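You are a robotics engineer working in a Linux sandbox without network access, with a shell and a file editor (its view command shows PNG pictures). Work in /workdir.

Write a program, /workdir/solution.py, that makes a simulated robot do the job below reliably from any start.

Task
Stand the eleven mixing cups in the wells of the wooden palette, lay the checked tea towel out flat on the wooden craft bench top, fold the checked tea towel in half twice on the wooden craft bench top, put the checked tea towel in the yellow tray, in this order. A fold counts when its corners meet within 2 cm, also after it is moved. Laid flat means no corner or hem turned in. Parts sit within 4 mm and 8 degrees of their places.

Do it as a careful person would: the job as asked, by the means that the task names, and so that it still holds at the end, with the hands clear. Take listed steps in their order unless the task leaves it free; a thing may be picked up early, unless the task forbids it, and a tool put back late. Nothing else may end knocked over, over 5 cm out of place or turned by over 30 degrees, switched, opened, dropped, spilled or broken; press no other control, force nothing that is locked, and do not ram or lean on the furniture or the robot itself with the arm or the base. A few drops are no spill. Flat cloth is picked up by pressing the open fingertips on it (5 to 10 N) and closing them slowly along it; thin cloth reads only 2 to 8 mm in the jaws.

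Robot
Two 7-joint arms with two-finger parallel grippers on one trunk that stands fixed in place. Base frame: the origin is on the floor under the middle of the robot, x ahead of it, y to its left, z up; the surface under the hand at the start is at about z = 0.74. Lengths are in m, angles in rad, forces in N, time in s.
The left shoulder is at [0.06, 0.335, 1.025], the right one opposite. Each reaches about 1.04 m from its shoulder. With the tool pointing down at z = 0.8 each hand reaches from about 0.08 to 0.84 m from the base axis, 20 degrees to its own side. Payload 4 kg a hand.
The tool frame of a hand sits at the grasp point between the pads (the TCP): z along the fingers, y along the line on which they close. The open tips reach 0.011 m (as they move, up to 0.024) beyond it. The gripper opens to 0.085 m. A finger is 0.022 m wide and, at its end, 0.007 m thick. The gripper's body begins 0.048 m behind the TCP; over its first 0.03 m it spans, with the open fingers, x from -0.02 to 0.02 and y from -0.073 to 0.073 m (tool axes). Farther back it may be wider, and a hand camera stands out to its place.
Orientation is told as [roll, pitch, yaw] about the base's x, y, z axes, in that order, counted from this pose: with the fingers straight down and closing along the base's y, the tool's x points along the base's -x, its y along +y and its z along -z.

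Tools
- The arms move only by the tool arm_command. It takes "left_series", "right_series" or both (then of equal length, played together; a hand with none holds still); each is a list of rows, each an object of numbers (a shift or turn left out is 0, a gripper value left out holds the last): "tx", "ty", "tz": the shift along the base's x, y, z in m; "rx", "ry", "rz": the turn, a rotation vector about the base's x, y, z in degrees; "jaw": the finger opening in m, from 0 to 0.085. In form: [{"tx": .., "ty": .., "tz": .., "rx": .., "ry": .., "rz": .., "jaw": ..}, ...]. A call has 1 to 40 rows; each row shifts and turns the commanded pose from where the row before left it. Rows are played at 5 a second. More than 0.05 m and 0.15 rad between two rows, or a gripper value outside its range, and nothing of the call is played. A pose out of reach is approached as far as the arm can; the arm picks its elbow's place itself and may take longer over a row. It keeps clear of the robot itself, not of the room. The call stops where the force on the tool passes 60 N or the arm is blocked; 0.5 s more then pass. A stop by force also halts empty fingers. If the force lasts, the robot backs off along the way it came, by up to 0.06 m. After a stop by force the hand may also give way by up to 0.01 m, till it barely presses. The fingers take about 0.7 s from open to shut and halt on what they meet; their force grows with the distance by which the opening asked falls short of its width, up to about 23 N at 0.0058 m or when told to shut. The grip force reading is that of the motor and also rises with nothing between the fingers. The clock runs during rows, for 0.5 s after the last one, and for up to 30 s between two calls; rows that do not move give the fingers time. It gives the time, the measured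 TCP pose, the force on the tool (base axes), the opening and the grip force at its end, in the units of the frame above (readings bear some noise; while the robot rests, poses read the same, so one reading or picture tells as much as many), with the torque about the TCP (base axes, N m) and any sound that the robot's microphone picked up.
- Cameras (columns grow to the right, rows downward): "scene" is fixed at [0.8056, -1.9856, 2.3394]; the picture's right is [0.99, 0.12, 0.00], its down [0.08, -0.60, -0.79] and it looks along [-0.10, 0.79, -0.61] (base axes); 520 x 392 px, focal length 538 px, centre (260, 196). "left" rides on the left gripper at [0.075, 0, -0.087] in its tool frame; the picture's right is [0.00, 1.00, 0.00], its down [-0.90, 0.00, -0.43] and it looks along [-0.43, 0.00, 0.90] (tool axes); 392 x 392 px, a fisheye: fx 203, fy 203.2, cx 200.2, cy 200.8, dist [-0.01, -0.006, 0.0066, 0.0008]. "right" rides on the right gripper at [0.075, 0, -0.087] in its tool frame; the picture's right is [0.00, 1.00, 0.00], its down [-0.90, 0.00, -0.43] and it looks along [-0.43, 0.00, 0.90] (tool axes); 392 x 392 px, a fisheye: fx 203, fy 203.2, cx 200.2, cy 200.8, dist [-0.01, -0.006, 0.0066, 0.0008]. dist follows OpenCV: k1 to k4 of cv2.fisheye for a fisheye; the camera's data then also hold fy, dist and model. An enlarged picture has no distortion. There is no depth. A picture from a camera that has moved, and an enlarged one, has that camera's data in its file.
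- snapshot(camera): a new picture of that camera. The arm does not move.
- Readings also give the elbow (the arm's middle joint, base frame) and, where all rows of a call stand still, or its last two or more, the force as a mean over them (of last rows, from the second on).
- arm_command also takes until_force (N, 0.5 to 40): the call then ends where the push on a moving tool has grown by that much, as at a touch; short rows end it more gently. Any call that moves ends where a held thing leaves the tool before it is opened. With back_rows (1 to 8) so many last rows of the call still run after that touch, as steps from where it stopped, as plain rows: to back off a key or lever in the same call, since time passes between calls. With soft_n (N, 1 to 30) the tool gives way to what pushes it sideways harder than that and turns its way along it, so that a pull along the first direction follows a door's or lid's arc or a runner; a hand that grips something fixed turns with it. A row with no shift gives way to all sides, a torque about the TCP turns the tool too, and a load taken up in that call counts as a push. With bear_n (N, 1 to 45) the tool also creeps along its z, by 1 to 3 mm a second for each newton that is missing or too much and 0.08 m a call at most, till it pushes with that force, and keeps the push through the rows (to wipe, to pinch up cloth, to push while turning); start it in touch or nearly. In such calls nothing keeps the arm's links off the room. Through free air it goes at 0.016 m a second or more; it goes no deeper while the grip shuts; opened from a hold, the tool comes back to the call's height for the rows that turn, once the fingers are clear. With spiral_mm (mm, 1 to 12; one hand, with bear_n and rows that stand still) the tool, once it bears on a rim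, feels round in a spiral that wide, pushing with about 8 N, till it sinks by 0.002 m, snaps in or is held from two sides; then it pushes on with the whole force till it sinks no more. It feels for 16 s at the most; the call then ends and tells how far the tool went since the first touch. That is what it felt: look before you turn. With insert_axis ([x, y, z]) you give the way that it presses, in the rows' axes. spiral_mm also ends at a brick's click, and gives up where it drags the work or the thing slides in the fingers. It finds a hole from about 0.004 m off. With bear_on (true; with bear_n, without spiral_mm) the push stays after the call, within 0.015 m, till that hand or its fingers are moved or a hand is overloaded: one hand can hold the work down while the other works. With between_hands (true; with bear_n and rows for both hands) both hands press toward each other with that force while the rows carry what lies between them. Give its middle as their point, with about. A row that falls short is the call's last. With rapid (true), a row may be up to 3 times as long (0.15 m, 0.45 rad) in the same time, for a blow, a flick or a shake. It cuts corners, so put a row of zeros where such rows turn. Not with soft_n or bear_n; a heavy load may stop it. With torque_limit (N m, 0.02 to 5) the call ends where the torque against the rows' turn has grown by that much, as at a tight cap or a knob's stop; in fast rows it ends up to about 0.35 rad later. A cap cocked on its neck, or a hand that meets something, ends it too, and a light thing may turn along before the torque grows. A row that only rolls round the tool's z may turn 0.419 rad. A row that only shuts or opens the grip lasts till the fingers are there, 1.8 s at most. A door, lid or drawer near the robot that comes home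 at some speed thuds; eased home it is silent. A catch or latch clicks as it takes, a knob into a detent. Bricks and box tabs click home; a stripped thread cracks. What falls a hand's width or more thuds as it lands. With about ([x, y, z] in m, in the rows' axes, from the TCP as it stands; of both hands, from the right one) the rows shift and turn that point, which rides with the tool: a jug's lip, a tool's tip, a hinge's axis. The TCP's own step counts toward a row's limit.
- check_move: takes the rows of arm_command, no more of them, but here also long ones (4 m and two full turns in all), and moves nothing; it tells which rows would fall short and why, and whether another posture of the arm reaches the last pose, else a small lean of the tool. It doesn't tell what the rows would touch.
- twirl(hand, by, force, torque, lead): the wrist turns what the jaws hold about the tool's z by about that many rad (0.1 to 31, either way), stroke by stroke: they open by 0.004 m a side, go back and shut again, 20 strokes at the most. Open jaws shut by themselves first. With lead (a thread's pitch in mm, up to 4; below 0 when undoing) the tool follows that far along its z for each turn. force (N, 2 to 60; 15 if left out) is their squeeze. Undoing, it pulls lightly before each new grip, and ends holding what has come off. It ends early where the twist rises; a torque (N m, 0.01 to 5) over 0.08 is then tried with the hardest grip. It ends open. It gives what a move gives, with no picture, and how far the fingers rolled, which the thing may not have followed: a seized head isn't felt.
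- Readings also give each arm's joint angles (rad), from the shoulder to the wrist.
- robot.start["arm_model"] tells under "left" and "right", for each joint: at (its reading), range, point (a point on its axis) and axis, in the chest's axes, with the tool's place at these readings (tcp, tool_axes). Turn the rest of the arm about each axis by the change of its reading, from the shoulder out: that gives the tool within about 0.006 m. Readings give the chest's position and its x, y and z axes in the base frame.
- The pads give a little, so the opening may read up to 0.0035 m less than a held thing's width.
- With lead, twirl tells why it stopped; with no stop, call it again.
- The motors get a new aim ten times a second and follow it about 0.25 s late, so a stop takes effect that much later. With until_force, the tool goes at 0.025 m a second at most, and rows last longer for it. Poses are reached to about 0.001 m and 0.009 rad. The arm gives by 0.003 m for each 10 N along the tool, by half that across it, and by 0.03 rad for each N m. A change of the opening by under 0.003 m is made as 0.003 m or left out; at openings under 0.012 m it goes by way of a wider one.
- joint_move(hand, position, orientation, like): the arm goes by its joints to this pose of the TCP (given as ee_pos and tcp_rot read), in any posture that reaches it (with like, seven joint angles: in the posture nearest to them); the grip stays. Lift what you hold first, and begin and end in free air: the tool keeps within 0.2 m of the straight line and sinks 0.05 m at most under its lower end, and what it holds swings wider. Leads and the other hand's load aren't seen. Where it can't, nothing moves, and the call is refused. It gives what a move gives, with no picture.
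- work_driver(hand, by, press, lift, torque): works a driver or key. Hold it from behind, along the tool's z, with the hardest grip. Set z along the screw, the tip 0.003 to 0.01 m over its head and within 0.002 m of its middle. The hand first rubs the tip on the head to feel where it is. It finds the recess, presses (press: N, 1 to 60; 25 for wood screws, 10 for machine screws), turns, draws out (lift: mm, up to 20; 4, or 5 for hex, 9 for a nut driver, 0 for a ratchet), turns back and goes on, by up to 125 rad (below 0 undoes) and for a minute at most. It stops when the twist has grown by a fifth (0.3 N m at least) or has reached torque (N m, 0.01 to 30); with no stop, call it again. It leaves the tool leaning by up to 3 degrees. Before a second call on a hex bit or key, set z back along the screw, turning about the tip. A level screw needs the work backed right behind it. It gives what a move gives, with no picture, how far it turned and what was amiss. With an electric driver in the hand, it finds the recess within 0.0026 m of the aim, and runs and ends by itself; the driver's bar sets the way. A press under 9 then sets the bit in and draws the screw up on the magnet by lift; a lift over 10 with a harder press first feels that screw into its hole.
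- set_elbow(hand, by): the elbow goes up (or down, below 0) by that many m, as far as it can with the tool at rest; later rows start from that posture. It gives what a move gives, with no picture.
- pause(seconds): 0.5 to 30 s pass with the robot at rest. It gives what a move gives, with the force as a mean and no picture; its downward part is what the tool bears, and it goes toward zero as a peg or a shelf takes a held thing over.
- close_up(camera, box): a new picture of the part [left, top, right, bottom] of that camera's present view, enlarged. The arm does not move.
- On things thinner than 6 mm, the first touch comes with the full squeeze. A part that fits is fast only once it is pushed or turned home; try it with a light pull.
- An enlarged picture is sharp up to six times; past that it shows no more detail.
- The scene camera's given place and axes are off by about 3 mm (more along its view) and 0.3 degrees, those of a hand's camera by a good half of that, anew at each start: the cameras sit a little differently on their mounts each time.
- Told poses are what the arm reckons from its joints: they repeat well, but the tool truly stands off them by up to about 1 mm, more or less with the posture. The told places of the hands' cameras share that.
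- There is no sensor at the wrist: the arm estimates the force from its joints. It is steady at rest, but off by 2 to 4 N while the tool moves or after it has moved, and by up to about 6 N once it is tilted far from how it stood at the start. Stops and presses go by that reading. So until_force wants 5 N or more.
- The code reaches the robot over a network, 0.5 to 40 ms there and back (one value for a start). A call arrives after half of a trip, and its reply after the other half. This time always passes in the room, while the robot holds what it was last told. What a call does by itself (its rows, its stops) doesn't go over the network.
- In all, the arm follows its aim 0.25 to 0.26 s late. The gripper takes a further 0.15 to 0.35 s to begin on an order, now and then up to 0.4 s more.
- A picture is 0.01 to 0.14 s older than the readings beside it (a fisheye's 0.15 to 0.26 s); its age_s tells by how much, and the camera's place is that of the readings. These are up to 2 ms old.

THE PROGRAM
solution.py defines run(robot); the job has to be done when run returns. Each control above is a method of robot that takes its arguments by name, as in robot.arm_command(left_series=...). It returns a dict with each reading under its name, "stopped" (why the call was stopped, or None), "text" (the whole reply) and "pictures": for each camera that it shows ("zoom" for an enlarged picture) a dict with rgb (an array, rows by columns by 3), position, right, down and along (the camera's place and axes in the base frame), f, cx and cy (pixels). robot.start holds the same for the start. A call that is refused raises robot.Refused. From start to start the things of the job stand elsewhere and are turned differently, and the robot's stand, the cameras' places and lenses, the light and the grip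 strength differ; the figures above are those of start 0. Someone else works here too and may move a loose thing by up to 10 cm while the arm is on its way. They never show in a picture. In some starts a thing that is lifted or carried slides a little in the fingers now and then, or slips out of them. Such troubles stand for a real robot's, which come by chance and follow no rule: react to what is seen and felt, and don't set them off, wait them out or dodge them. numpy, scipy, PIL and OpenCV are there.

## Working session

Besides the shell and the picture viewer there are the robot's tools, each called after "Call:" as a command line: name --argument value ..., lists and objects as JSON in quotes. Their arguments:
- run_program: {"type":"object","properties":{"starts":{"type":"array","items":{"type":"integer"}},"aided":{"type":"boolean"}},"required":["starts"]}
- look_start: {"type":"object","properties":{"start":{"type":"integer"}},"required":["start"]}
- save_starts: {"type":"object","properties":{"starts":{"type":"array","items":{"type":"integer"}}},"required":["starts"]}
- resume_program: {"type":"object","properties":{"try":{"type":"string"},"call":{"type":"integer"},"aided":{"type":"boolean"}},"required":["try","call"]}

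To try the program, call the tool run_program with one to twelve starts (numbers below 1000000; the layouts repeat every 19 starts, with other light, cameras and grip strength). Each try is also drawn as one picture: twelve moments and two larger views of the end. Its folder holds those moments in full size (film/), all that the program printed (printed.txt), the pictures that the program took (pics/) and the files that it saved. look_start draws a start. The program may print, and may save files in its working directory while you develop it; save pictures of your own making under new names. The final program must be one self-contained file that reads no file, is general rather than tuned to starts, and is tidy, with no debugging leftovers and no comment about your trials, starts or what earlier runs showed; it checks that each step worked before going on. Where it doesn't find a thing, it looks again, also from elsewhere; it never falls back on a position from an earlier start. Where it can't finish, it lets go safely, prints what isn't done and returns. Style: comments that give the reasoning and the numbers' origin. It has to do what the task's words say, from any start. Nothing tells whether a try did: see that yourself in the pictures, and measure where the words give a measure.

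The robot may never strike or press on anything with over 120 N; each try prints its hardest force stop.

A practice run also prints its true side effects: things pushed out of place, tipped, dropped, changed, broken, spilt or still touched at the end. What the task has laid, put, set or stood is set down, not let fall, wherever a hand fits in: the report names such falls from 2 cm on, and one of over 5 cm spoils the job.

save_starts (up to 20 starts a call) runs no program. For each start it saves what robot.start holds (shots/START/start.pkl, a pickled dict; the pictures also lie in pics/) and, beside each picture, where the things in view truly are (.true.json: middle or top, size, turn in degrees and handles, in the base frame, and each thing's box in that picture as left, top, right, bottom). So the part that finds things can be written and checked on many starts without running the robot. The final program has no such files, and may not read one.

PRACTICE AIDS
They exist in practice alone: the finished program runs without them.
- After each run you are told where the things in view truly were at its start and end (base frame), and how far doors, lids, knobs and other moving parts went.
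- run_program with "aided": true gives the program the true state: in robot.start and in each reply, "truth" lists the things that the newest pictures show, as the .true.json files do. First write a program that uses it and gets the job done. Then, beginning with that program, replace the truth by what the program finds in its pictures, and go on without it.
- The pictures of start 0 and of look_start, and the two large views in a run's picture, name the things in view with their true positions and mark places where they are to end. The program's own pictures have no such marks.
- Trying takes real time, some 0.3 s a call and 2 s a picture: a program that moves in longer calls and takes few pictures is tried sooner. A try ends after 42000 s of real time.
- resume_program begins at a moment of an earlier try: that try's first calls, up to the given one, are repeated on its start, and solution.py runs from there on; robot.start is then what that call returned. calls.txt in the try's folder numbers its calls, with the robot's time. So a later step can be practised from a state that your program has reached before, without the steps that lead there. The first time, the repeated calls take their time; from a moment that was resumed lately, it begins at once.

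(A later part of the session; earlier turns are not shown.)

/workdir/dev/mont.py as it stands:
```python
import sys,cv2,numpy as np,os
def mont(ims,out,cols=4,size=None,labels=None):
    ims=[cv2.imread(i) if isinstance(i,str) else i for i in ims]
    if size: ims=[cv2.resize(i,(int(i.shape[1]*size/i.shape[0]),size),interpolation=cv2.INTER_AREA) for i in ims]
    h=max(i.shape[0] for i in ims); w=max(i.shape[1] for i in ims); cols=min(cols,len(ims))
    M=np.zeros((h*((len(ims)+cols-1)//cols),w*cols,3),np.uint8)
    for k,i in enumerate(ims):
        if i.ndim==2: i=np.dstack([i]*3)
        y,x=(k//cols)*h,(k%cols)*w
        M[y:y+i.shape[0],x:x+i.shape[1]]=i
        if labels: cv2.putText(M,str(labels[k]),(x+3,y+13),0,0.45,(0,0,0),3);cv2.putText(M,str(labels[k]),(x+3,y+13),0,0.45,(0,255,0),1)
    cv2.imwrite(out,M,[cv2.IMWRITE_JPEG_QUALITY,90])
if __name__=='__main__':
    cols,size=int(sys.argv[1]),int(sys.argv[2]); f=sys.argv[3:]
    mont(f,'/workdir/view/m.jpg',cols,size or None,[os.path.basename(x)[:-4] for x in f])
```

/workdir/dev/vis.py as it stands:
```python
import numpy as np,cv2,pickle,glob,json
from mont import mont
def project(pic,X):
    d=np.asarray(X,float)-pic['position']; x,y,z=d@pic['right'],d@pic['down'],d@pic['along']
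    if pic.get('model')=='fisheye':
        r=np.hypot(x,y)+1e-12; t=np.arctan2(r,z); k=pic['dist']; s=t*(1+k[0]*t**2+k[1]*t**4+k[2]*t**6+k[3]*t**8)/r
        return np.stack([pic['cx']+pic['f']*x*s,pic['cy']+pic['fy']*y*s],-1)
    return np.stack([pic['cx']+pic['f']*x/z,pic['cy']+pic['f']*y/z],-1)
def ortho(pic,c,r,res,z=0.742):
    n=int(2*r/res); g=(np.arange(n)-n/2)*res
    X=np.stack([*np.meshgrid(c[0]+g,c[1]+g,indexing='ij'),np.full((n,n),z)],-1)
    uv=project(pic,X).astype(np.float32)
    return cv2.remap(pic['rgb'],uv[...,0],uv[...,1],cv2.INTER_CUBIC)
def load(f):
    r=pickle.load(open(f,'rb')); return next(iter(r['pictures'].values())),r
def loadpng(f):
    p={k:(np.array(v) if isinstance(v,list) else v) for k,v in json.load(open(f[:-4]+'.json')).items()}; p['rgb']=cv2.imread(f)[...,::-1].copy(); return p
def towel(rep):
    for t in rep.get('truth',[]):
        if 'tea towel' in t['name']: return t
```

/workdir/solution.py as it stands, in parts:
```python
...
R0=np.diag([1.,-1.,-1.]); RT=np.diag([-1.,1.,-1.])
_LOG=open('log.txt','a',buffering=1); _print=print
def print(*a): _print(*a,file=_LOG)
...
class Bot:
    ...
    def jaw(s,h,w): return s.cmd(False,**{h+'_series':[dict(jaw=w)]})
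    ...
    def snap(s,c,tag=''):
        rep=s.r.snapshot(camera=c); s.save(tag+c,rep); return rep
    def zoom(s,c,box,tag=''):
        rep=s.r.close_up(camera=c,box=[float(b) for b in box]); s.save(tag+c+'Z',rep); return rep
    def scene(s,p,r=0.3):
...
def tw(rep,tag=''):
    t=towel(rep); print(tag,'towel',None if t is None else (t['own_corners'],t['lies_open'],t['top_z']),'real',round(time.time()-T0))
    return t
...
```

```bash
cd /workdir; d=$(ls -d runs/* | tail -1); cut -c1-190 $d/log.txt;  python3 dev/mont.py 6 300 $(ls $d/pics/*zoom.png | tail -15)
```

```text
tray t 70.5 left [0.5183, 0.1503, 0.7729] [-0.002, 0.0, -2.862] F [0.0, -0.4, -0.1] T [0.16, 0.03, 0.1] w 0.0029 34.3 q7 -0.218
tray t 72.6 left [0.5177, 0.2942, 0.7731] [0.0, 0.0, -2.86] F [1.3, 0.2, -1.0] T [0.18, -0.09, 0.16] w 0.0029 34.1 q7 0.096
a towel ([[0.526, 0.022, 0.747], [0.269, -0.163, 0.76], [0.421, -0.001, 0.741], [0.716, -0.192, 0.747]], 0.53, 0.776) real 441
shut t 91.8 left [0.5282, -0.0056, 0.7656] [-0.002, 0.014, 2.295] F [-1.5, -3.5, 9.0] T [0.19, 0.2, 0.1] w 0.0029 35.4 q7 0.319
shut t 91.8 right [0.6938, -0.1869, 0.7655] [-0.005, 0.007, 2.299] F [-4.1, 2.3, 8.5] T [-0.34, -0.15, 0.25] w 0.0 12.9 q7 -0.881
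   !! 92.7 stopped in row 1 (right hand): the held thing left the tool; the commanded pose is now the measured one [('stopped in row 1 (right hand)', 'the held thing left the tool; the comma
lifted t 92.7 left [0.5265, -0.001, 0.7707] [-0.005, 0.004, 2.297] F [0.1, -0.9, -1.3] T [0.35, 0.16, 0.09] w 0.0029 35.6 q7 0.316
lifted t 92.7 right [0.6934, -0.1877, 0.7718] [-0.002, 0.005, 2.298] F [-2.0, 1.9, 0.5] T [-0.3, -0.21, 0.18] w 0.0 11.8 q7 -0.883
up towel ([[0.25, 0.13, 1.139], [0.186, 0.154, 0.793], [0.221, 0.066, 0.688], [0.219, 0.062, 0.906]], 0.11, 1.153) real 575
 t 98.7 left [0.2501, 0.1519, 1.1635] [0.0, 0.002, 1.573] F [-0.6, -0.1, -0.3] T [0.29, -0.13, 0.26] w 0.0029 35.6 q7 0.833
 t 98.7 right [0.2501, -0.1419, 1.1639] [0.003, 0.002, 1.569] F [-2.0, 1.3, 0.0] T [-0.33, 0.1, -0.06] w 0.0 12.3 q7 -2.396
taut towel ([[0.251, 0.162, 1.139], [0.295, 0.199, 0.795], [0.231, 0.094, 0.684], [0.237, 0.094, 0.904]], 0.1, 1.153) real 592
span 0.2838
laid towel ([[0.655, 0.157, 0.746], [0.396, 0.196, 0.741], [0.21, 0.095, 0.711], [0.446, 0.001, 0.749]], 0.5, 0.768) real 652
open towel ([[0.676, 0.15, 0.741], [0.396, 0.196, 0.741], [0.211, 0.095, 0.711], [0.446, 0.001, 0.749]], 0.51, 0.768) real 668
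b towel ([[0.677, 0.15, 0.741], [0.396, 0.196, 0.741], [0.211, 0.095, 0.711], [0.446, 0.001, 0.749]], 0.5, 0.768) real 685
   !! 114.4  [('right hand out of reach, approached as far as the arm can', 'row 8 (row 8: joint 4 at its end (1 is at the shoulder); short by 0.057 m and 0.017 rad)')]
   OFF right [-0.022 -0.051  0.008  0.784  0.207 -0.552]
   !! 116.7  [('right hand out of reach, approached as far as the arm can', 'row 1 (row 1: joint 4 at its end (1 is at the shoulder); short by 0.022 m and 0.0 rad)')]
   OFF left [-0.     0.     0.112  0.096  0.064  0.396]
   OFF right [-0.021 -0.047  0.135  0.785  0.312 -0.626]
shut t 121.0 left [0.4112, 0.1791, 0.8433] [0.0, -0.005, 2.981] F [-0.3, -0.5, 1.0] T [0.28, 0.08, 0.1] w 0.0 31.3 q7 0.567
shut t 121.0 right [0.6362, 0.0928, 0.8594] [-0.01, 0.009, 2.993] F [-2.7, 1.9, 1.0] T [-0.23, -0.12, 0.15] w 0.0 30.9 q7 -0.869
lifted t 121.8 left [0.4107, 0.1795, 0.8558] [0.0, -0.003, 2.979] F [0.6, 0.3, -0.3] T [0.25, 0.06, -0.23] w 0.0 31.3 q7 0.545
lifted t 121.8 right [0.6367, 0.0925, 0.8713] [-0.012, 0.011, 2.993] F [-1.8, 0.7, -0.3] T [-0.1, -0.21, 0.23] w 0.0 31.0 q7 -0.857
   !! 123.3  [('right hand out of reach, approached as far as the arm can', 'row 1 (row 1: joint 4 at its end (1 is at the shoulder); short by 0.019 m and 0.0 rad)')]
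   OFF left [ 1.6200e-01  5.1000e-02 -2.4400e-01  8.0799e+01  4.6000e-02  2.8300e-01]
   OFF right [ 0.391  0.224 -0.221 81.489  0.604 -0.612]
up towel ([[0.677, 0.15, 0.741], [0.396, 0.196, 0.741], [0.211, 0.095, 0.711], [0.446, 0.001, 0.749]], 0.5, 0.768) real 724
 t 125.4 left [0.4111, 0.2116, 0.8294] [0.0, -0.005, 2.981] F [0.7, -0.3, 0.0] T [0.29, 0.0, 0.1] w 0.0 31.4 q7 0.672
 t 125.4 right [0.6403, 0.0733, 0.8519] [-0.012, 0.011, 2.993] F [-0.3, 1.6, 0.3] T [-0.27, 0.28, -0.08] w 0.0 31.7 q7 -0.873
taut towel ([[0.677, 0.15, 0.741], [0.396, 0.196, 0.741], [0.211, 0.095, 0.711], [0.446, 0.001, 0.749]], 0.5, 0.768) real 731
span 0.1283
   OFF left [-1.000e-03  7.000e-03 -2.000e-03 -6.150e-01 -1.435e+00 -2.710e-01]
   OFF right [ 0.005 -0.008  0.003 -0.891  2.302  0.651]
laid towel ([[0.677, 0.15, 0.741], [0.396, 0.196, 0.741], [0.211, 0.095, 0.711], [0.446, 0.001, 0.749]], 0.5, 0.768) real 757
open towel ([[0.677, 0.15, 0.741], [0.396, 0.196, 0.741], [0.211, 0.095, 0.711], [0.446, 0.001, 0.749]], 0.5, 0.768) real 767
   OFF left [ 1.000e-03 -7.000e-03  2.000e-03  4.990e-01 -6.970e-01  1.083e+00]
   OFF right [-3.000e-03  8.000e-03 -2.000e-03  1.130e+00  4.440e-01 -2.169e+00]
c towel ([[0.677, 0.15, 0.741], [0.396, 0.196, 0.741], [0.211, 0.095, 0.711], [0.446, 0.001, 0.749]], 0.5, 0.768) real 778
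```

View /workdir/view/m.jpg

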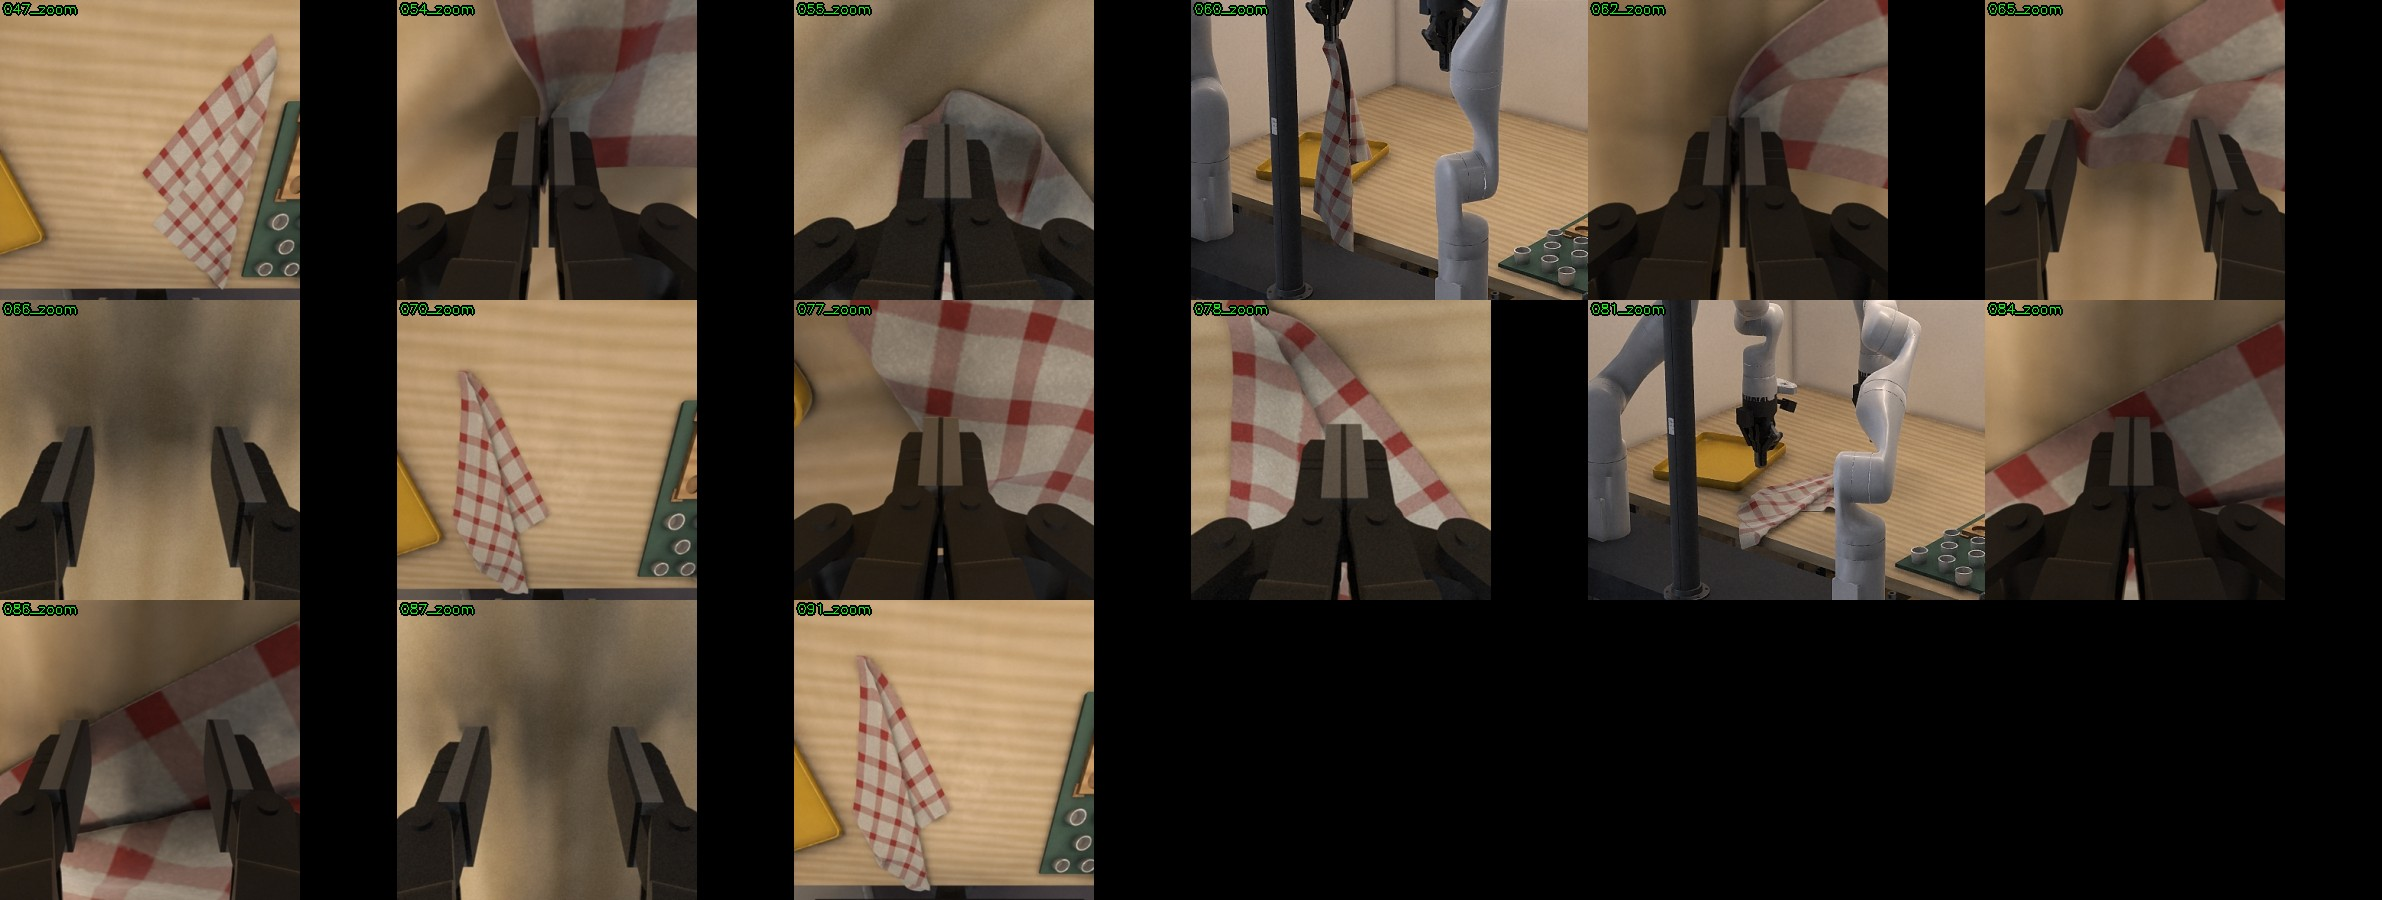

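```bash
cd /workdir
cd dev; python3 - <<'E'
from vis import *
ims=[]
for s in (0,1,2,4,6,8,9,10,11,13,15,17):
    d=pickle.load(open(f'../shots/{s}/start.pkl','rb'))
    for h in (('left','right')[s%2==0],):
        im=cv2.GaussianBlur(d['pictures'][h]['rgb'].astype(np.float32),(0,0),0.8)+4
        a=np.log(im[...,0]/im[...,1]); b=np.log(im[...,1]/im[...,2])
        ims+=[d['pictures'][h]['rgb'][40:290,:,::-1],cv2.applyColorMap(np.clip((b+0.1)/0.7*255,0,255).astype(np.uint8),cv2.COLORMAP_TURBO)[40:290]]
mont(ims,'../view/m.jpg',6,200)
E
```

```text
(no output)
```

View /workdir/view/m.jpg

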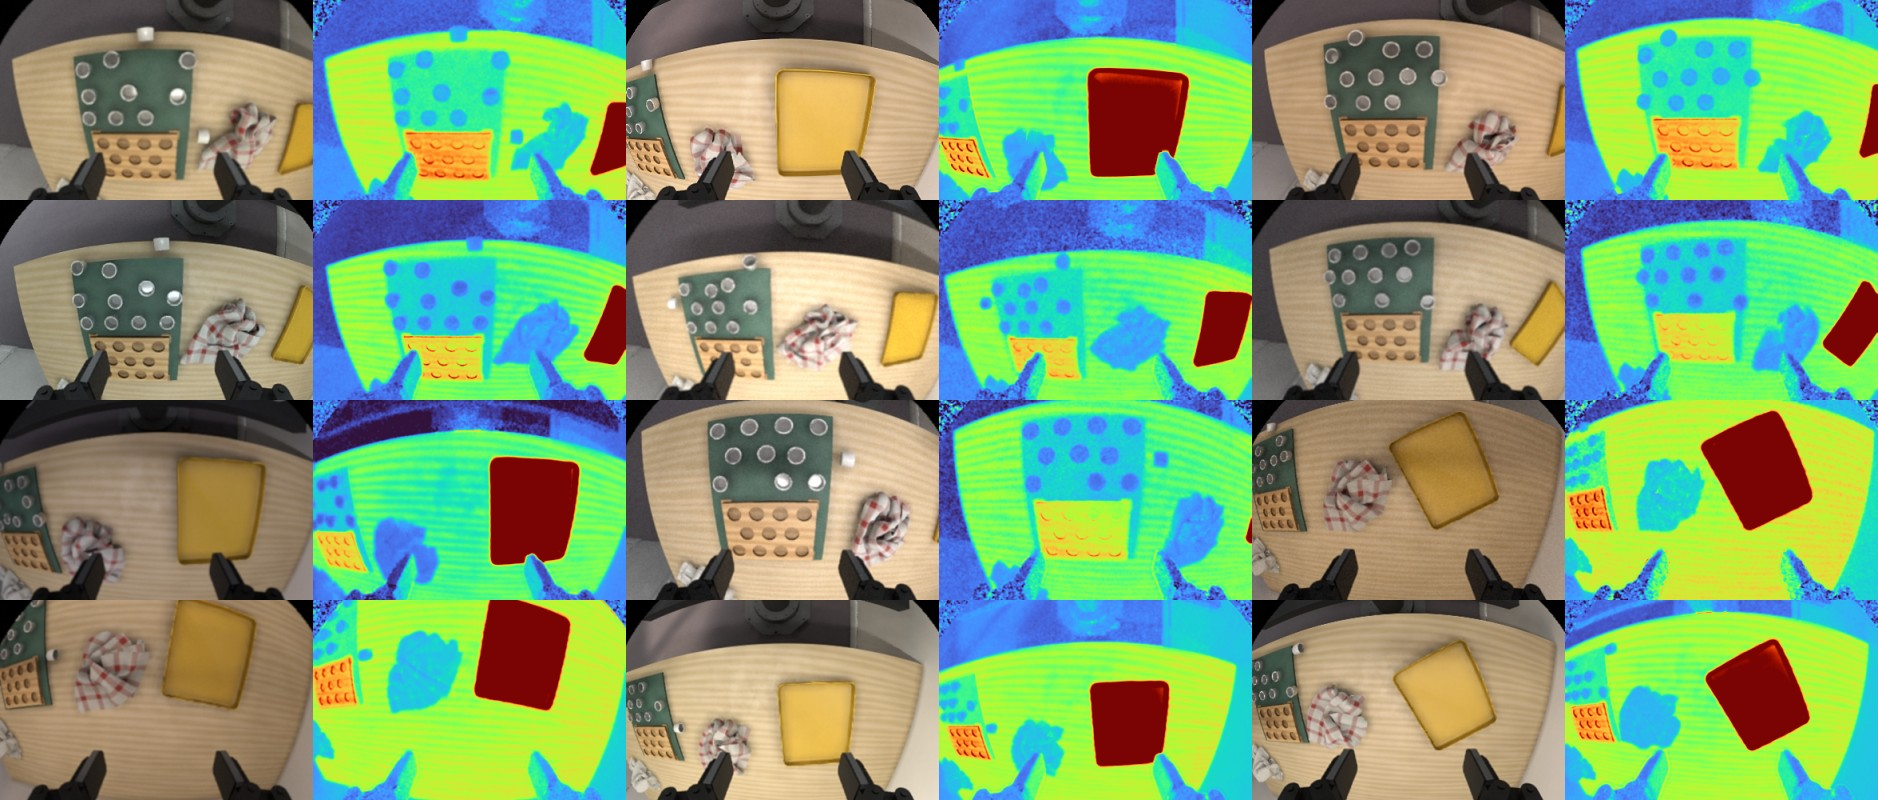

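```bash
cd /workdir
mkdir -p src && cat > src/p0_head.py <<'E'
"""Stand eleven mixing cups in a palette, then spread, fold and put away a tea towel.

Everything is found with the two hand cameras: the scene camera stands somewhere else at
each start and may see next to nothing. Their pictures are projected onto level planes of
known height, which gives metric top views without any depth.

Lengths are in m, forces in N and angles in degrees, unless a comment says otherwise.
"""
import itertools
from dataclasses import dataclass

import cv2
import numpy as np
from scipy import ndimage
from scipy.optimize import least_squares
from scipy.spatial.transform import Rotation

HANDS = ("left", "right")
SIDE = {"left": 1, "right": -1}
OTHER = {"left": "right", "right": "left"}
BENCH_Z = 0.74  # from the robot's data sheet


class Trouble(Exception):
    """A step did not go as planned; the caller may look again and retry."""


class Slipped(Trouble):
    """What a hand held has left its fingers."""


def unit(vector):
    vector = np.asarray(vector, float)
    return vector / max(np.linalg.norm(vector), 1e-12)


def direction(angle):
    """The level unit vector at this angle from the base's x."""
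    return np.array([np.cos(np.radians(angle)), np.sin(np.radians(angle))])


def bearing(vector):
    return float(np.degrees(np.arctan2(vector[1], vector[0])))


def wrap(angle, about=0.0, period=360.0):
    """The equivalent of an angle that lies nearest to `about`."""
    return about + (angle - about + period / 2) % period - period / 2


def cross(a, b):
    return a[0] * b[1] - a[1] * b[0]


def at_height(xy, z):
    xy = np.asarray(xy, float)[..., :2]
    return np.concatenate([xy, np.full(xy.shape[:-1] + (1,), z)], axis=-1)
E
cat > src/p1_arms.py <<'E'
# ----------------------------------------------------------------------------------------
# Arms
#
# A pose is [x, y, z, heading, lean about x, lean about y] of the TCP. With no lean the
# fingers point down, the camera sits towards the heading and the jaws close across it.
# The heading is never wrapped, so a path cannot wind the wrist the wrong way round.
# ----------------------------------------------------------------------------------------

SHOULDER = {hand: np.array([0.06, 0.335 * SIDE[hand], 1.025]) for hand in HANDS}
UPPER_ARM, FOREARM, WRIST_TO_TCP = 0.421, 0.314, 0.310  # between the arm model's joints
FINGER_WIDTH, FINGER_THICKNESS, JAW_MAX = 0.022, 0.007, 0.085
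CAMERA_IN_TOOL = np.array([0.075, 0.0, -0.087])
ROW_KEYS = ("tx", "ty", "tz", "rx", "ry", "rz")
ROW_SHIFT, ROW_TURN, CALL_ROWS = 0.048, 8.3, 40  # just inside arm_command's limits


def tip_length(opening):
    """How far the fingertips reach beyond the TCP: they swing on an arc, fitted to the
    data sheet's 0.024 m when shut and 0.011 m when open."""
    return 0.024 - 0.055 + np.sqrt(0.055 ** 2 - (opening / 2 - 0.007) ** 2)


def tool_axes(pose):
    lean = Rotation.from_rotvec([pose[4], pose[5], 0.0], degrees=True)
    turn = Rotation.from_euler("z", pose[3], degrees=True)
    return (lean * turn).as_matrix() @ np.diag([1.0, -1.0, -1.0])


def tool_pose(point, heading, lean=0.0, towards=None, offset=(0.0, 0.0, 0.0)):
    """The pose that puts `offset` (tool frame) at `point`, with the fingers swung by `lean`
    from straight down towards a bearing (by default the heading)."""
    x, y = lean * direction(heading if towards is None else towards)
    pose = np.array([0.0, 0.0, 0.0, heading, y, -x])
    pose[:3] = np.asarray(point, float) - tool_axes(pose) @ np.asarray(offset, float)
    return pose


def shifted(pose, x=0.0, y=0.0, z=0.0):
    return pose + np.array([x, y, z, 0.0, 0.0, 0.0])


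def azimuth(hand, point):
    """The heading at which the last joint is in the middle of its range."""
    return bearing(np.asarray(point)[:2] - SHOULDER[hand][:2])


def in_reach(hand, pose):
    """Whether the arm, elbow up, holds this pose with its joints short of their ends."""
    fingers = tool_axes(pose)[:, 2]
    wrist = pose[:3] - WRIST_TO_TCP * fingers - SHOULDER[hand]
    span = np.linalg.norm(wrist)
    if not 0.265 < span < 0.722:  # the elbow's range allows 0.244 to 0.735
        return False
    along = wrist / span
    cosine = (UPPER_ARM ** 2 + span ** 2 - FOREARM ** 2) / (2 * UPPER_ARM * span)
    upward = unit(np.array([0.0, 0.0, 1.0]) - along[2] * along)
    elbow = UPPER_ARM * (cosine * along + np.sqrt(1 - cosine ** 2) * upward)
    return unit(wrist - elbow) @ fingers > np.cos(1.9)  # joint 6 ends at 2.04 rad


def reaching_pose(hand, point, heading, offset):
    """A pose in free air, leaning away from the shoulder no more than the reach demands."""
    for lean in sorted(range(-40, 65, 5), key=abs):
        pose = tool_pose(point, heading, lean, azimuth(hand, point), offset)
        if in_reach(hand, pose):
            return pose
    raise Trouble(f"the {hand} hand cannot reach {np.round(point, 2)}")


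class Arms:
    """Absolute moves on top of arm_command's relative rows."""

    def __init__(self, robot):
        self.robot = robot
        self.readings = robot.start
        self.aim = {}      # the commanded pose, which the robot does not tell
        self.samples = {}  # how many readings that estimate rests on
        if "t" not in self.readings: self.readings = robot.pause(seconds=0.5)  # DEV
        for hand in HANDS:
            self.resync(hand, 0.0)

    def call(self, control, **arguments):
        try:
            reply = getattr(self.robot, control)(**arguments)
        except self.robot.Refused as refusal:
            raise Trouble(f"{control} was refused: {refusal}") from refusal
        if "t" in reply:
            self.readings = reply
        dev_call(control, arguments, reply)  # DEV
        return reply

    def opening(self, hand):
        return self.readings[f"{hand}_gripper_width"]

    def force(self, hand):
        return np.array(self.readings[f"{hand}_wrist_force"])

    def pose(self, hand, near_heading=None):
        """The measured pose."""
        told = Rotation.from_euler("xyz", self.readings[f"{hand}_tcp_rot"])
        up = told.apply([0.0, 0.0, 1.0])
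        lean = unit([-up[1], up[0], 0.0]) * np.arccos(np.clip(up[2], -1.0, 1.0))
        heading = bearing((Rotation.from_rotvec(-lean) * told).apply([-1.0, 0.0, 0.0]))
        heading = wrap(heading, self.aim[hand][3] if near_heading is None else near_heading)
        return np.array([*self.readings[f"{hand}_ee_pos"], heading, *np.degrees(lean[:2])])

    def resync(self, hand, near_heading=None):
        self.aim[hand] = self.pose(hand, near_heading)
        self.samples[hand] = 0

    def rows(self, paths, shift, turn):
        """Rows through the hands' waypoints, in step, and the pose that each row aims at."""
        aims = {hand: [self.aim[hand]] for hand in paths}
        for waypoints in zip(*(np.atleast_2d(path) for path in paths.values())):
            legs = [goal - aims[hand][-1] for hand, goal in zip(paths, waypoints)]
            need = max(max(np.linalg.norm(leg[:3]) / shift,
                           (abs(leg[3]) + np.linalg.norm(leg[4:])) / turn) for leg in legs)
            for hand, goal in zip(paths, waypoints):
                aims[hand].extend(np.linspace(aims[hand][-1], goal, int(need) + 2)[1:])
        rows = {hand: [] for hand in paths}
        for hand, poses in aims.items():
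            for a, b in zip(poses, poses[1:]):
                swing = Rotation.from_matrix(tool_axes(b) @ tool_axes(a).T)
                values = [*(b - a)[:3], *swing.as_rotvec(degrees=True)]
                rows[hand].append(dict(zip(ROW_KEYS, map(float, values))))
        return rows, aims

    def can_move(self, paths):
        rows, _ = self.rows(paths, 0.3, 45.0)
        reply = self.call("check_move", **{f"{hand}_series": rows[hand] for hand in paths})
        return not any("would fall short" in key for key in reply)

    def move(self, paths, jaw=None, step=ROW_SHIFT, rapid=False, **options):
        """Take each hand through its waypoints. Returns False if until_force ended the
        move, and raises Trouble if anything else kept a hand from arriving."""
        if rapid:  # twice the plain pace: quick, yet the arms settle within the call
            rows, aims = self.rows(paths, 2 * step, 2.5 * ROW_TURN)
            options["rapid"] = True
        else:
            rows, aims = self.rows(paths, step, ROW_TURN)
        for hand in paths:
            width = jaw.get(hand) if isinstance(jaw, dict) else jaw
            if width is not None:
                rows[hand][0]["jaw"] = float(width)
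        for first in range(0, len(next(iter(rows.values()))), CALL_ROWS):
            part = {f"{hand}_series": rows[hand][first:first + CALL_ROWS] for hand in paths}
            reply = self.call("arm_command", **part, **options)
            why = reply["stopped"] or next((f"{key}: {reply[key]}" for key in reply
                                            if "out of reach" in key), None)
            if why:
                for hand in paths:
                    passed = np.array(aims[hand][first:first + CALL_ROWS + 1])[:, 3]
                    self.resync(hand, (passed.min() + passed.max()) / 2)
                if "as much as was asked" in why:
                    return False
                raise (Slipped if "left the tool" in why else Trouble)(why)
        for hand in paths:
            # Readings scatter by 1 mm about the commanded pose, so they are averaged.
            goal = aims[hand][-1]
            self.samples[hand] = min(self.samples[hand] + 1, 6)
            self.aim[hand] = goal + (self.pose(hand, goal[3]) - goal) / self.samples[hand]
        return True

    def shift(self, hands, x=0.0, y=0.0, z=0.0, **options):
        return self.move({hand: shifted(self.aim[hand], x, y, z) for hand in hands}, **options)

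    def set_jaws(self, hands, *widths, **options):
        """One standing row for each of the widths."""
        rows = [{"jaw": float(width)} for width in widths]
        reply = self.call("arm_command", **{f"{hand}_series": rows for hand in hands}, **options)
        if options or reply["stopped"]:
            for hand in hands:
                self.resync(hand)

    def wait(self, seconds):
        self.call("pause", seconds=seconds)

    def go_home(self, hand):
        """Into a known posture, elbow up and every rolling joint near the middle of its
        range: the arms may start with the wrist wound almost to either of its ends."""
        self.call("joint_move", hand=hand, position=[0.42, 0.335 * SIDE[hand], 1.08],
                  orientation=[0.0, 0.0, np.pi], like=[0.0, 0.2, 0.0, 1.6, 0.0, 1.3, 0.0])
        self.resync(hand, 0.0)
E
cat > src/p2_views.py <<'E'
# ----------------------------------------------------------------------------------------
# Cameras and top views
# ----------------------------------------------------------------------------------------

def camera_coordinates(picture, points):
    offset = np.asarray(points, float) - picture["position"]
    return offset @ picture["right"], offset @ picture["down"], offset @ picture["along"]


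def project(picture, points):
    """Pixel (column, row) of points in the base frame."""
    x, y, z = camera_coordinates(picture, points)
    if picture.get("model") == "fisheye":
        radius = np.hypot(x, y) + 1e-12
        angle = np.arctan2(radius, z)
        scale = angle * np.polyval([*picture["dist"][::-1], 1.0], angle ** 2) / radius
    else:
        scale = 1.0 / np.maximum(z, 1e-6)
    return np.stack([picture["cx"] + picture["f"] * x * scale,
                     picture["cy"] + picture.get("fy", picture["f"]) * y * scale], axis=-1)


def colours(rgb, blur=0.8):
    """Redness log(R/G), yellowness log(G/B) and log brightness. Ratios are the same in sun
    and shade, and a camera's colour cast only adds a constant to them."""
    logs = np.log(cv2.GaussianBlur(rgb.astype(np.float32), (0, 0), blur) + 4.0)
    return logs[..., 0] - logs[..., 1], logs[..., 1] - logs[..., 2], logs.max(axis=-1)


def disc(radius):
    size = 2 * max(1, round(radius)) + 1
    return cv2.getStructuringElement(cv2.MORPH_ELLIPSE, (size, size))


def opened(mask, radius):
    return cv2.morphologyEx(mask.astype(np.uint8), cv2.MORPH_OPEN, disc(radius)) > 0


def closed(mask, radius):
    return cv2.morphologyEx(mask.astype(np.uint8), cv2.MORPH_CLOSE, disc(radius)) > 0


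def largest_part(mask, weight=None):
    """The connected part of a mask that is biggest, or that holds most of `weight`."""
    labels, count = ndimage.label(mask)
    sizes = ndimage.sum(mask if weight is None else weight, labels, range(1, count + 1))
    return labels == 1 + np.argmax(sizes) if count else mask


class TopView:
    """Hand camera pictures projected onto a level plane: rows run along x, columns along y.
    Where pictures overlap, the later one wins."""

    def __init__(self, pictures, low, high, z, cell):
        self.low, self.z, self.cell = np.asarray(low, float), z, cell
        self.eye = np.asarray(pictures[-1]["position"])
        axes = [np.arange(a, b, cell) for a, b in zip(low, high)]
        self.xy = np.stack(np.meshgrid(*axes, indexing="ij"), axis=-1)
        points = at_height(self.xy, z)
        self.rgb = np.zeros(points.shape, np.uint8)
        self.seen = np.zeros(points.shape[:2], bool)
        for picture in pictures:
            pixels = project(picture, points).astype(np.float32)
            x, y, along = camera_coordinates(picture, points)
            # The hand's own fingers begin 7 degrees below the lens axis, and the fisheye's
            # image circle ends 59 degrees from it.
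            good = (y < 0.12 * along) & (np.hypot(x, y) < 1.65 * along)
            good &= np.all((pixels >= 0) & (pixels <= picture["rgb"].shape[0] - 1), axis=-1)
            self.rgb[good] = cv2.remap(picture["rgb"], pixels, None, cv2.INTER_LINEAR)[good]
            self.seen |= good
        self.redness, self.yellowness, self.brightness = colours(self.rgb)

    def sample(self, layer, xy):
        """A layer's values at points of the plane."""
        index = np.moveaxis((np.asarray(xy) - self.low) / self.cell, -1, 0)
        return ndimage.map_coordinates(layer, index, output=float, order=1, mode="nearest")

    def outline(self, mask):
        """The longest outline in a mask, counter-clockwise, a point for each cell."""
        contours, _ = cv2.findContours(mask.astype(np.uint8), cv2.RETR_EXTERNAL,
                                       cv2.CHAIN_APPROX_NONE)
        return self.low + self.cell * max(contours, key=len)[:, 0, ::-1]

    def area(self, mask):
        return np.count_nonzero(mask) * self.cell ** 2


class Eyes:
    """The hand cameras."""

    def __init__(self, arms):
        self.arms = arms

    def snapshot(self, hand):
        return self.arms.call("snapshot", camera=hand)["pictures"][hand]

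    def close_up(self, hand, overview, points):
        """An enlarged picture that shows these points; `overview` is the present view."""
        pixels = project(overview, points)
        size = overview["rgb"].shape[0]
        low = np.clip(pixels.min(axis=0), 0, size - 20)
        high = np.clip(pixels.max(axis=0), low + 20, size)
        reply = self.arms.call("close_up", camera=hand, box=[*map(float, low), *map(float, high)])
        return reply["pictures"]["zoom"]

    def pictures(self, hand, low, high, z, tiles):
        """An overview and close-ups that cover a rectangle in tiles x tiles parts."""
        pictures = [self.snapshot(hand)]
        size = (np.asarray(high) - low) / max(tiles, 1)
        for tile in itertools.product(range(tiles), repeat=2):
            corners = low + size * (np.array([[0, 0], [0, 1], [1, 0], [1, 1]]) + tile)
            pictures.append(self.close_up(hand, pictures[0], at_height(corners, z)))
        return pictures


def viewing_pose(hand, xy, height, heading=0.0):
    """The pose with the camera this high above a point of the bench. With the fingers down
    it sees 31 degrees to either side along the heading, and far more across it."""
    return reaching_pose(hand, at_height(xy, BENCH_Z + height), heading, CAMERA_IN_TOOL)


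def resting_pose(hand):
    """Out of the other hand's way and sight."""
    return tool_pose([0.42, 0.42 * SIDE[hand], 1.03], 0.0)
E
cat > src/p3_bench.py <<'E'
# ----------------------------------------------------------------------------------------
# The bench, the green board and the tray. Their sizes are measured, their places are not
# known beforehand.
# ----------------------------------------------------------------------------------------

BOARD_SIZE, BOARD_Z = (0.35, 0.27), BENCH_Z + 0.011
TRAY_SIZE, TRAY_FLOOR_Z, TRAY_RIM_Z = (0.27, 0.22), BENCH_Z + 0.004, BENCH_Z + 0.024


@dataclass
class Rectangle:
    centre: np.ndarray
    angle: float  # of the long side
    size: tuple

    @classmethod
    def around(cls, points):
        centre, size, angle = cv2.minAreaRect(np.asarray(points, np.float32) * 1000)
        if size[0] < size[1]:
            size, angle = size[::-1], angle + 90
        return cls(np.array(centre) / 1000, wrap(angle, period=180), tuple(np.array(size) / 1000))

    @property
    def axes(self):
        return np.array([direction(self.angle), direction(self.angle + 90)])

    @property
    def corners(self):
        signs = np.array([[-1, -1], [1, -1], [1, 1], [-1, 1]])
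        return self.centre + (signs * self.size / 2) @ self.axes

    def outside(self, xy):
        """How far points lie beyond the sides; negative inside."""
        local = (np.asarray(xy)[..., :2] - self.centre) @ self.axes.T
        return np.max(np.abs(local) - np.array(self.size) / 2, axis=-1)


def green_mask(view):
    """The board has a redness of -0.3, everything else on the bench one above -0.05."""
    return opened(view.seen & (view.redness < -0.12) & (view.yellowness > 0.03), 1)


def board_mask(view):
    return largest_part(closed(green_mask(view), 0.02 / view.cell))


def tray_mask(view):
    """The tray's yellowness is above 0.7, that of the woods below 0.55."""
    return largest_part(opened(view.seen & (view.yellowness > 0.62) & (view.redness < 0.4), 2))


def find_rectangle(eyes, hand, name, mask_of, size, z, near=None):
    """Find a coloured rectangle of known size: look, move over what shows of it and look
    again until it shows whole. Where nothing shows, the hand searches its side of the bench."""
    side = SIDE[hand]
    search = [(0.48, 0.33 * side), (0.48, 0.05 * side), (0.62, 0.33 * side), (0.40, 0.45 * side)]
    spot = search.pop(0) if near is None else near
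    for _ in range(8):
        eyes.arms.move({hand: viewing_pose(hand, spot, 0.43)}, jaw=JAW_MAX, rapid=True)
        view = TopView([eyes.snapshot(hand)], np.subtract(spot, (0.3, 0.45)),
                       np.add(spot, (0.3, 0.45)), z, 0.0015)
        mask = mask_of(view)
        if view.area(mask) > 0.1 * size[0] * size[1]:
            found = Rectangle.around(view.outline(mask))
            log(name, found)  # DEV
            whole = np.abs(np.subtract(found.size, size)).max() < 0.02
            if whole and np.linalg.norm(found.centre - spot) < 0.06:
                return Rectangle(found.centre, found.angle, size), view
            if np.linalg.norm(found.centre - spot) > 0.01:
                spot = found.centre
                continue
        if not search:
            break
        spot = search.pop(0)
    raise Trouble(f"the {name} was not found")


def find_board(eyes, near=None):
    return find_rectangle(eyes, "right", "green board", board_mask, BOARD_SIZE, BOARD_Z, near)


def find_tray(eyes, near=None):
    return find_rectangle(eyes, "left", "yellow tray", tray_mask, TRAY_SIZE, TRAY_RIM_Z, near)


def wood_extent(view):
    """The least x and the greatest y of the bench top in a view; the floor and the walls
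    beyond its edges are grey, with a yellowness 0.2 below the wood's."""
    warm = view.seen & (view.yellowness > 0.15) & (view.redness > 0.05)
    wood = warm & (view.yellowness > np.percentile(view.yellowness[warm], 30) - 0.09)
    xy = view.xy[opened(wood, 0.006 / view.cell)]
    xy = view.eye[:2] + (xy - view.eye[:2]) * (view.eye[2] - BENCH_Z) / (view.eye[2] - view.z)
    return np.percentile(xy[:, 0], 0.5), np.percentile(xy[:, 1], 99.8)


def slide_tray(eyes, tray, goal):
    """Take the tray by the middle of its right-hand wall, slide its centre to `goal` and
    return where it is then seen."""
    arms = eyes.arms
    for _ in range(3):
        if np.linalg.norm(tray.centre - goal) < 0.012:
            return tray
        heading = wrap(tray.angle, period=90)
        half = tray.size[1 if abs(heading - tray.angle) < 45 else 0] / 2
        wall = tray.centre - (half - 0.002) * direction(heading + 90)  # the wall is 3 mm thick
        grip = tool_pose(at_height(wall, TRAY_FLOOR_Z + 0.006), heading,
                         offset=(0, 0, tip_length(0)))
        arms.move({"left": shifted(grip, z=0.07)}, jaw=0.03, rapid=True)
        # The tray may have been moved meanwhile: yellow must begin right at the wall.
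        view = TopView([eyes.snapshot("left")], wall - 0.08, wall + 0.08, TRAY_RIM_Z, 0.002)
        wrong = view.seen & (tray_mask(view) != (tray.outside(view.xy) < 0))
        if view.area(wrong) < 0.1 * view.area(view.seen):
            arms.move({"left": shifted(grip, z=0.02)})
            if arms.move({"left": grip}, until_force=8):
                arms.set_jaws(["left"], 0, 0, 0)
                if 0.001 < arms.opening("left") < 0.006:
                    arms.shift(["left"], *(goal - tray.centre), step=0.02)
                arms.set_jaws(["left"], 0.025)
        arms.shift(["left"], z=0.07)
        tray, _ = find_tray(eyes, goal)
    raise Trouble("the tray did not slide to where it should")
E
cat > dev/hooks.py <<'E'
# ---- dev hooks ----
import time as _time, pickle as _pickle
_T0=_time.time(); _LOG=open('log.txt','a',buffering=1); DEV=dict(t=0,calls=0,truth=[],n=0)
np.set_printoptions(precision=4,suppress=True,linewidth=200,legacy='1.25')
def log(*a):
    print(f"[{DEV['calls']} {DEV['t']:.0f}s {_time.time()-_T0:.0f}r]",*[round(x,4) if isinstance(x,float) else x for x in a],file=_LOG)
def dev_call(c,args,r):
    DEV['calls']+=1; DEV['t']=r.get('t',DEV['t'])
    if r.get('truth'): DEV['truth']=r['truth']
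    x=[f'{k}: {v}' for k,v in r.items() if 'out of reach' in k or 'fall short' in k or 'sound' in k or 'hear' in k]
    if r['stopped'] or x: log('  !!',c,(r['stopped'] or '')[:110],*[s[:200] for s in x])
def true_thing(name):
    return next((t for t in DEV['truth'] if name in t['name']),None)
def log_towel(tag=''):
    t=true_thing('tea towel')
    if t: log('  TRUE',tag,t['own_corners'],t['lies_open'],t['top_z'])
def dump(tag,**data):
    DEV['n']+=1; _pickle.dump(dict(data,truth=DEV['truth']),open(f"d{DEV['n']:03d}_{tag}.pkl",'wb'))
def show(tag,view,lines=(),texts=()):
    DEV['n']+=1; im=view.rgb[...,::-1].copy()
    px=lambda p: np.round((np.asarray(p)[...,:2]-view.low)[...,::-1]/view.cell).astype(np.int32)
    for pts,col in lines: cv2.polylines(im,[px(pts)],False,col,1,cv2.LINE_AA)
    for p,s in texts:
        for col,th in(((0,0,0),3),((255,255,255),1)): cv2.putText(im,s,tuple(int(v) for v in np.minimum(px(p)+4,[im.shape[1]-8*len(s),im.shape[0]-3])),0,0.45,col,th)
    cv2.imwrite(f"v{DEV['n']:03d}_{tag}_{DEV['calls']}.jpg",im)
def scene_shot(arms,p,r=0.3):
    if 'sc' not in DEV: DEV['sc']=arms.robot.start['pictures'].get('scene') or arms.call('snapshot',camera='scene')['pictures']['scene']
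    c=DEV['sc']; u,v=project(c,p); w=c['f']*r/camera_coordinates(c,p)[2]
    rep=arms.call('close_up',camera='scene',box=[float(x) for x in(max(0,u-w*1.3),max(0,v-w),min(520,u+w*1.3),min(392,v+w))])
    DEV['n']+=1; cv2.imwrite(f"v{DEV['n']:03d}_scene_{DEV['calls']}.jpg",rep['pictures']['zoom']['rgb'][...,::-1])
def hand_shot(arms,h,tag,box=(110,130,290,310)):
    rep=arms.call('close_up',camera=h,box=list(box))
    DEV['n']+=1; cv2.imwrite(f"v{DEV['n']:03d}_{tag}_{DEV['calls']}.jpg",rep['pictures']['zoom']['rgb'][...,::-1])
E
cat > dev/build.py <<'E'
import sys,glob
parts=[open(f).read().strip('\n') for f in sorted(glob.glob('/workdir/src/p*.py'))]
s='\n\n\n'.join(parts)+'\n'
if sys.argv[1:]==['final']:
    s=''.join(l for l in s.splitlines(True) if not l.rstrip().endswith('# DEV'))
else:
    open('/workdir/dev/sol.py','w').write(s+open('/workdir/dev/hooks.py').read().replace("open('log.txt','a',buffering=1)","__import__('sys').stdout"))
    s+=open('/workdir/dev/hooks.py').read()+''.join(open(f).read() for f in sys.argv[1:])
compile(s,'solution.py','exec')
open('/workdir/solution.py','w').write(s)
E
cat > src/p6_towel_seen.py <<'E'
# ----------------------------------------------------------------------------------------
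# Seeing the towel
#
# It measures 8 x 6 checks. A pink stripe runs along two sides of every check, and stripes
# are red where they cross. So one corner has a stripe along both its hems, the opposite
# one along neither, and the other two along one hem each.
# ----------------------------------------------------------------------------------------

CHECK, STRIPE = 0.0485, 0.0145
TOWEL_LENGTH, TOWEL_WIDTH = 8 * CHECK, 6 * CHECK
TOWEL_DIAGONAL = np.hypot(TOWEL_LENGTH, TOWEL_WIDTH)
CLOTH_Z = BENCH_Z + 0.002


def stripe_at(distance):
    """1 on a stripe and 0 off it, at this distance from a striped hem; blurred like a picture."""
    off_middle = np.abs(wrap(distance - STRIPE / 2, period=CHECK))
    return np.clip(0.5 + (STRIPE / 2 - off_middle) / 0.004, 0.0, 1.0)


@dataclass
class Corner:
    """A point that juts out of the towel's outline."""
    point: np.ndarray
    hems: np.ndarray  # unit vectors along its two sides
    stripes: int      # along how many of them a stripe runs
    misfit: float     # how unlike a real, flat corner it looks

    @property
    def real(self):
        return self.misfit < 0.2

    @property
    def inward(self):
        return unit(self.hems.sum(axis=0))

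    def hems_towards(self, point):
        """The hem that leads towards a point, then the other one."""
        return self.hems[np.argsort(self.hems @ (self.point - point))]


class TowelView(TopView):
    """A top view with the towel picked out."""

    def __init__(self, pictures, low, high, edge_x, z=CLOTH_Z):
        super().__init__(pictures, low, high, z, 0.001)
        usable = self.seen & (self.xy[..., 0] > edge_x)
        # The grippers are black; the red squares have a redness near 1, the woods below 0.45.
        usable &= self.brightness > np.median(self.brightness[usable]) - 0.95
        squares = opened(usable & (self.redness > 0.6) & (self.yellowness < 0.3), 2)
        if self.area(squares) < STRIPE ** 2:
            raise Trouble("the towel is not in sight")
        # The cloth next to the red squares shows what its colours are in this light.
        beside = usable & (cv2.dilate(squares.astype(np.uint8), disc(12)) > 0)
        beside &= self.redness < 0.5
        cloth_level = np.percentile(self.yellowness[beside], 35)
        paleness = np.clip((cloth_level + 0.16 - self.yellowness) / 0.12, 0.0, 1.0)
        self.white = np.percentile(self.redness[beside & (paleness > 0.5)], 15)
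        pale = opened((usable & (paleness > 0.5) & (self.redness > self.white - 0.15)) | squares, 2)
        self.cloth = ndimage.binary_fill_holes(largest_part(closed(pale, 2), squares))
        self.bare = usable & (paleness < 0.5)
        self.cover = cv2.GaussianBlur(np.float32(~self.bare | self.cloth), (0, 0), 1.5)
        # 0 for white, 1 for pink and 2 for red: the number of stripes at each place.
        self.stripes = np.interp(self.redness - self.white, [0.03, 0.27, 0.85], [0, 1, 2])
        self.edge = self.outline(self.cloth)
        self.centre = self.xy[self.cloth].mean(axis=0)

    def corners(self):
        """The sharp points of the outline, those most like a real corner first."""
        edge = ndimage.gaussian_filter1d(self.edge, 2.0, axis=0, mode="wrap")
        ahead, behind = np.roll(edge, -18, axis=0) - edge, np.roll(edge, 18, axis=0) - edge
        angles = np.degrees(np.arctan2(cross(ahead.T, behind.T), (ahead * behind).sum(axis=1)))
        angles %= 360
        sharpest = angles == ndimage.minimum_filter1d(angles, 25, mode="wrap")
        found = [self.match_corner(edge[i], bearing(ahead[i]), bearing(ahead[i]) + angles[i])
                 for i in np.flatnonzero(sharpest & (angles < max(135, angles.min() + 15)))]
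        return sorted(found, key=lambda corner: corner.misfit)

    def match_corner(self, point, first, second):
        """Fit the pattern of each kind of corner, with bare bench around it, to a point of
        the outline whose sides run at these bearings."""
        steps = np.arange(-0.009, 0.075, 0.003)
        u, v = (grid.ravel() for grid in np.meshgrid(steps, steps))
        depth = np.minimum(u, v)
        on_cloth = (depth > 0.002) & (u + v < 0.105)
        by_hem = (depth < 0.01) & (u + v < 0.045)
        cover = np.clip(0.5 + depth[by_hem] / 0.004, 0.0, 1.0)

        def misfits(fit, pattern):
            xy = (point + fit[:2] + np.outer(u * fit[4], direction(fit[2]))
                  + np.outer(v * fit[5], direction(fit[3])))
            return np.concatenate([
                (self.sample(self.stripes, xy[on_cloth]) - pattern) / np.sqrt(on_cloth.sum()),
                (self.sample(self.cover, xy[by_hem]) - cover) / np.sqrt(2 * by_hem.sum()),
                # Cloth shears and wrinkles a little, but hardly stretches.
                [(fit[3] - fit[2] - 90) / 150, fit[4] - 1, fit[5] - 1]])

        middle = (first + second) / 2
        matches = []
        for striped in itertools.product((1, -1), repeat=2):
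            pattern = (stripe_at(striped[0] * u) + stripe_at(striped[1] * v))[on_cloth]
            best = least_squares(misfits, [0, 0, middle - 45, middle + 45, 1, 1], args=(pattern,),
                                 x_scale=[0.002, 0.002, 4, 4, 0.05, 0.05], max_nfev=20)
            matches.append(Corner(point + best.x[:2], np.array([direction(a) for a in best.x[2:4]]),
                                  striped.count(1), float(np.linalg.norm(best.fun))))
        corner = min(matches, key=lambda match: match.misfit)
        if not corner.real:
            corner.point, corner.hems = point, np.array([direction(first), direction(second)])
        return corner
E
python3 dev/build.py; cd dev; cat > t_corner.py <<'E'
from sol import *
import vis,glob,time
from mont import mont
ims=[]
for f in sorted(glob.glob('../runs/005*/*s[012]*Z.pkl')+glob.glob('../runs/006*/*_bleftZ.pkl')+glob.glob('../runs/002*/r006*')):
    p,r=vis.load(f); t=vis.towel(r); c=np.array(t['centre'][:2]); t0=time.time()
    v=TowelView([p],c-[0.25,0.17],c+[0.25,0.17],0.25); C=v.corners()
    im=v.rgb[...,::-1].copy(); px=lambda p: np.round((np.asarray(p)[...,:2]-v.low)[...,::-1]/v.cell).astype(np.int32)
    cv2.polylines(im,[px(v.edge)],True,(0,255,0),1)
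    T=np.array(t['own_corners'])
    for q in T: cv2.circle(im,tuple(px(q).tolist()),4,(255,0,0),1)
    for k in C:
        cv2.polylines(im,[px([k.point+0.03*k.hems[0],k.point,k.point+0.03*k.hems[1]])],False,(0,0,0) if k.real else (0,255,255),1)
        cv2.putText(im,f'{k.stripes}:{k.misfit:.2f}',tuple((px(k.point)+3).tolist()),0,0.5,(255,0,0),1)
    ims.append(im)
print(time.time()-t0)
mont(ims,'../view/m.jpg',7,420)
E
python3 t_corner.py
```

```text
0.3186614513397217
```

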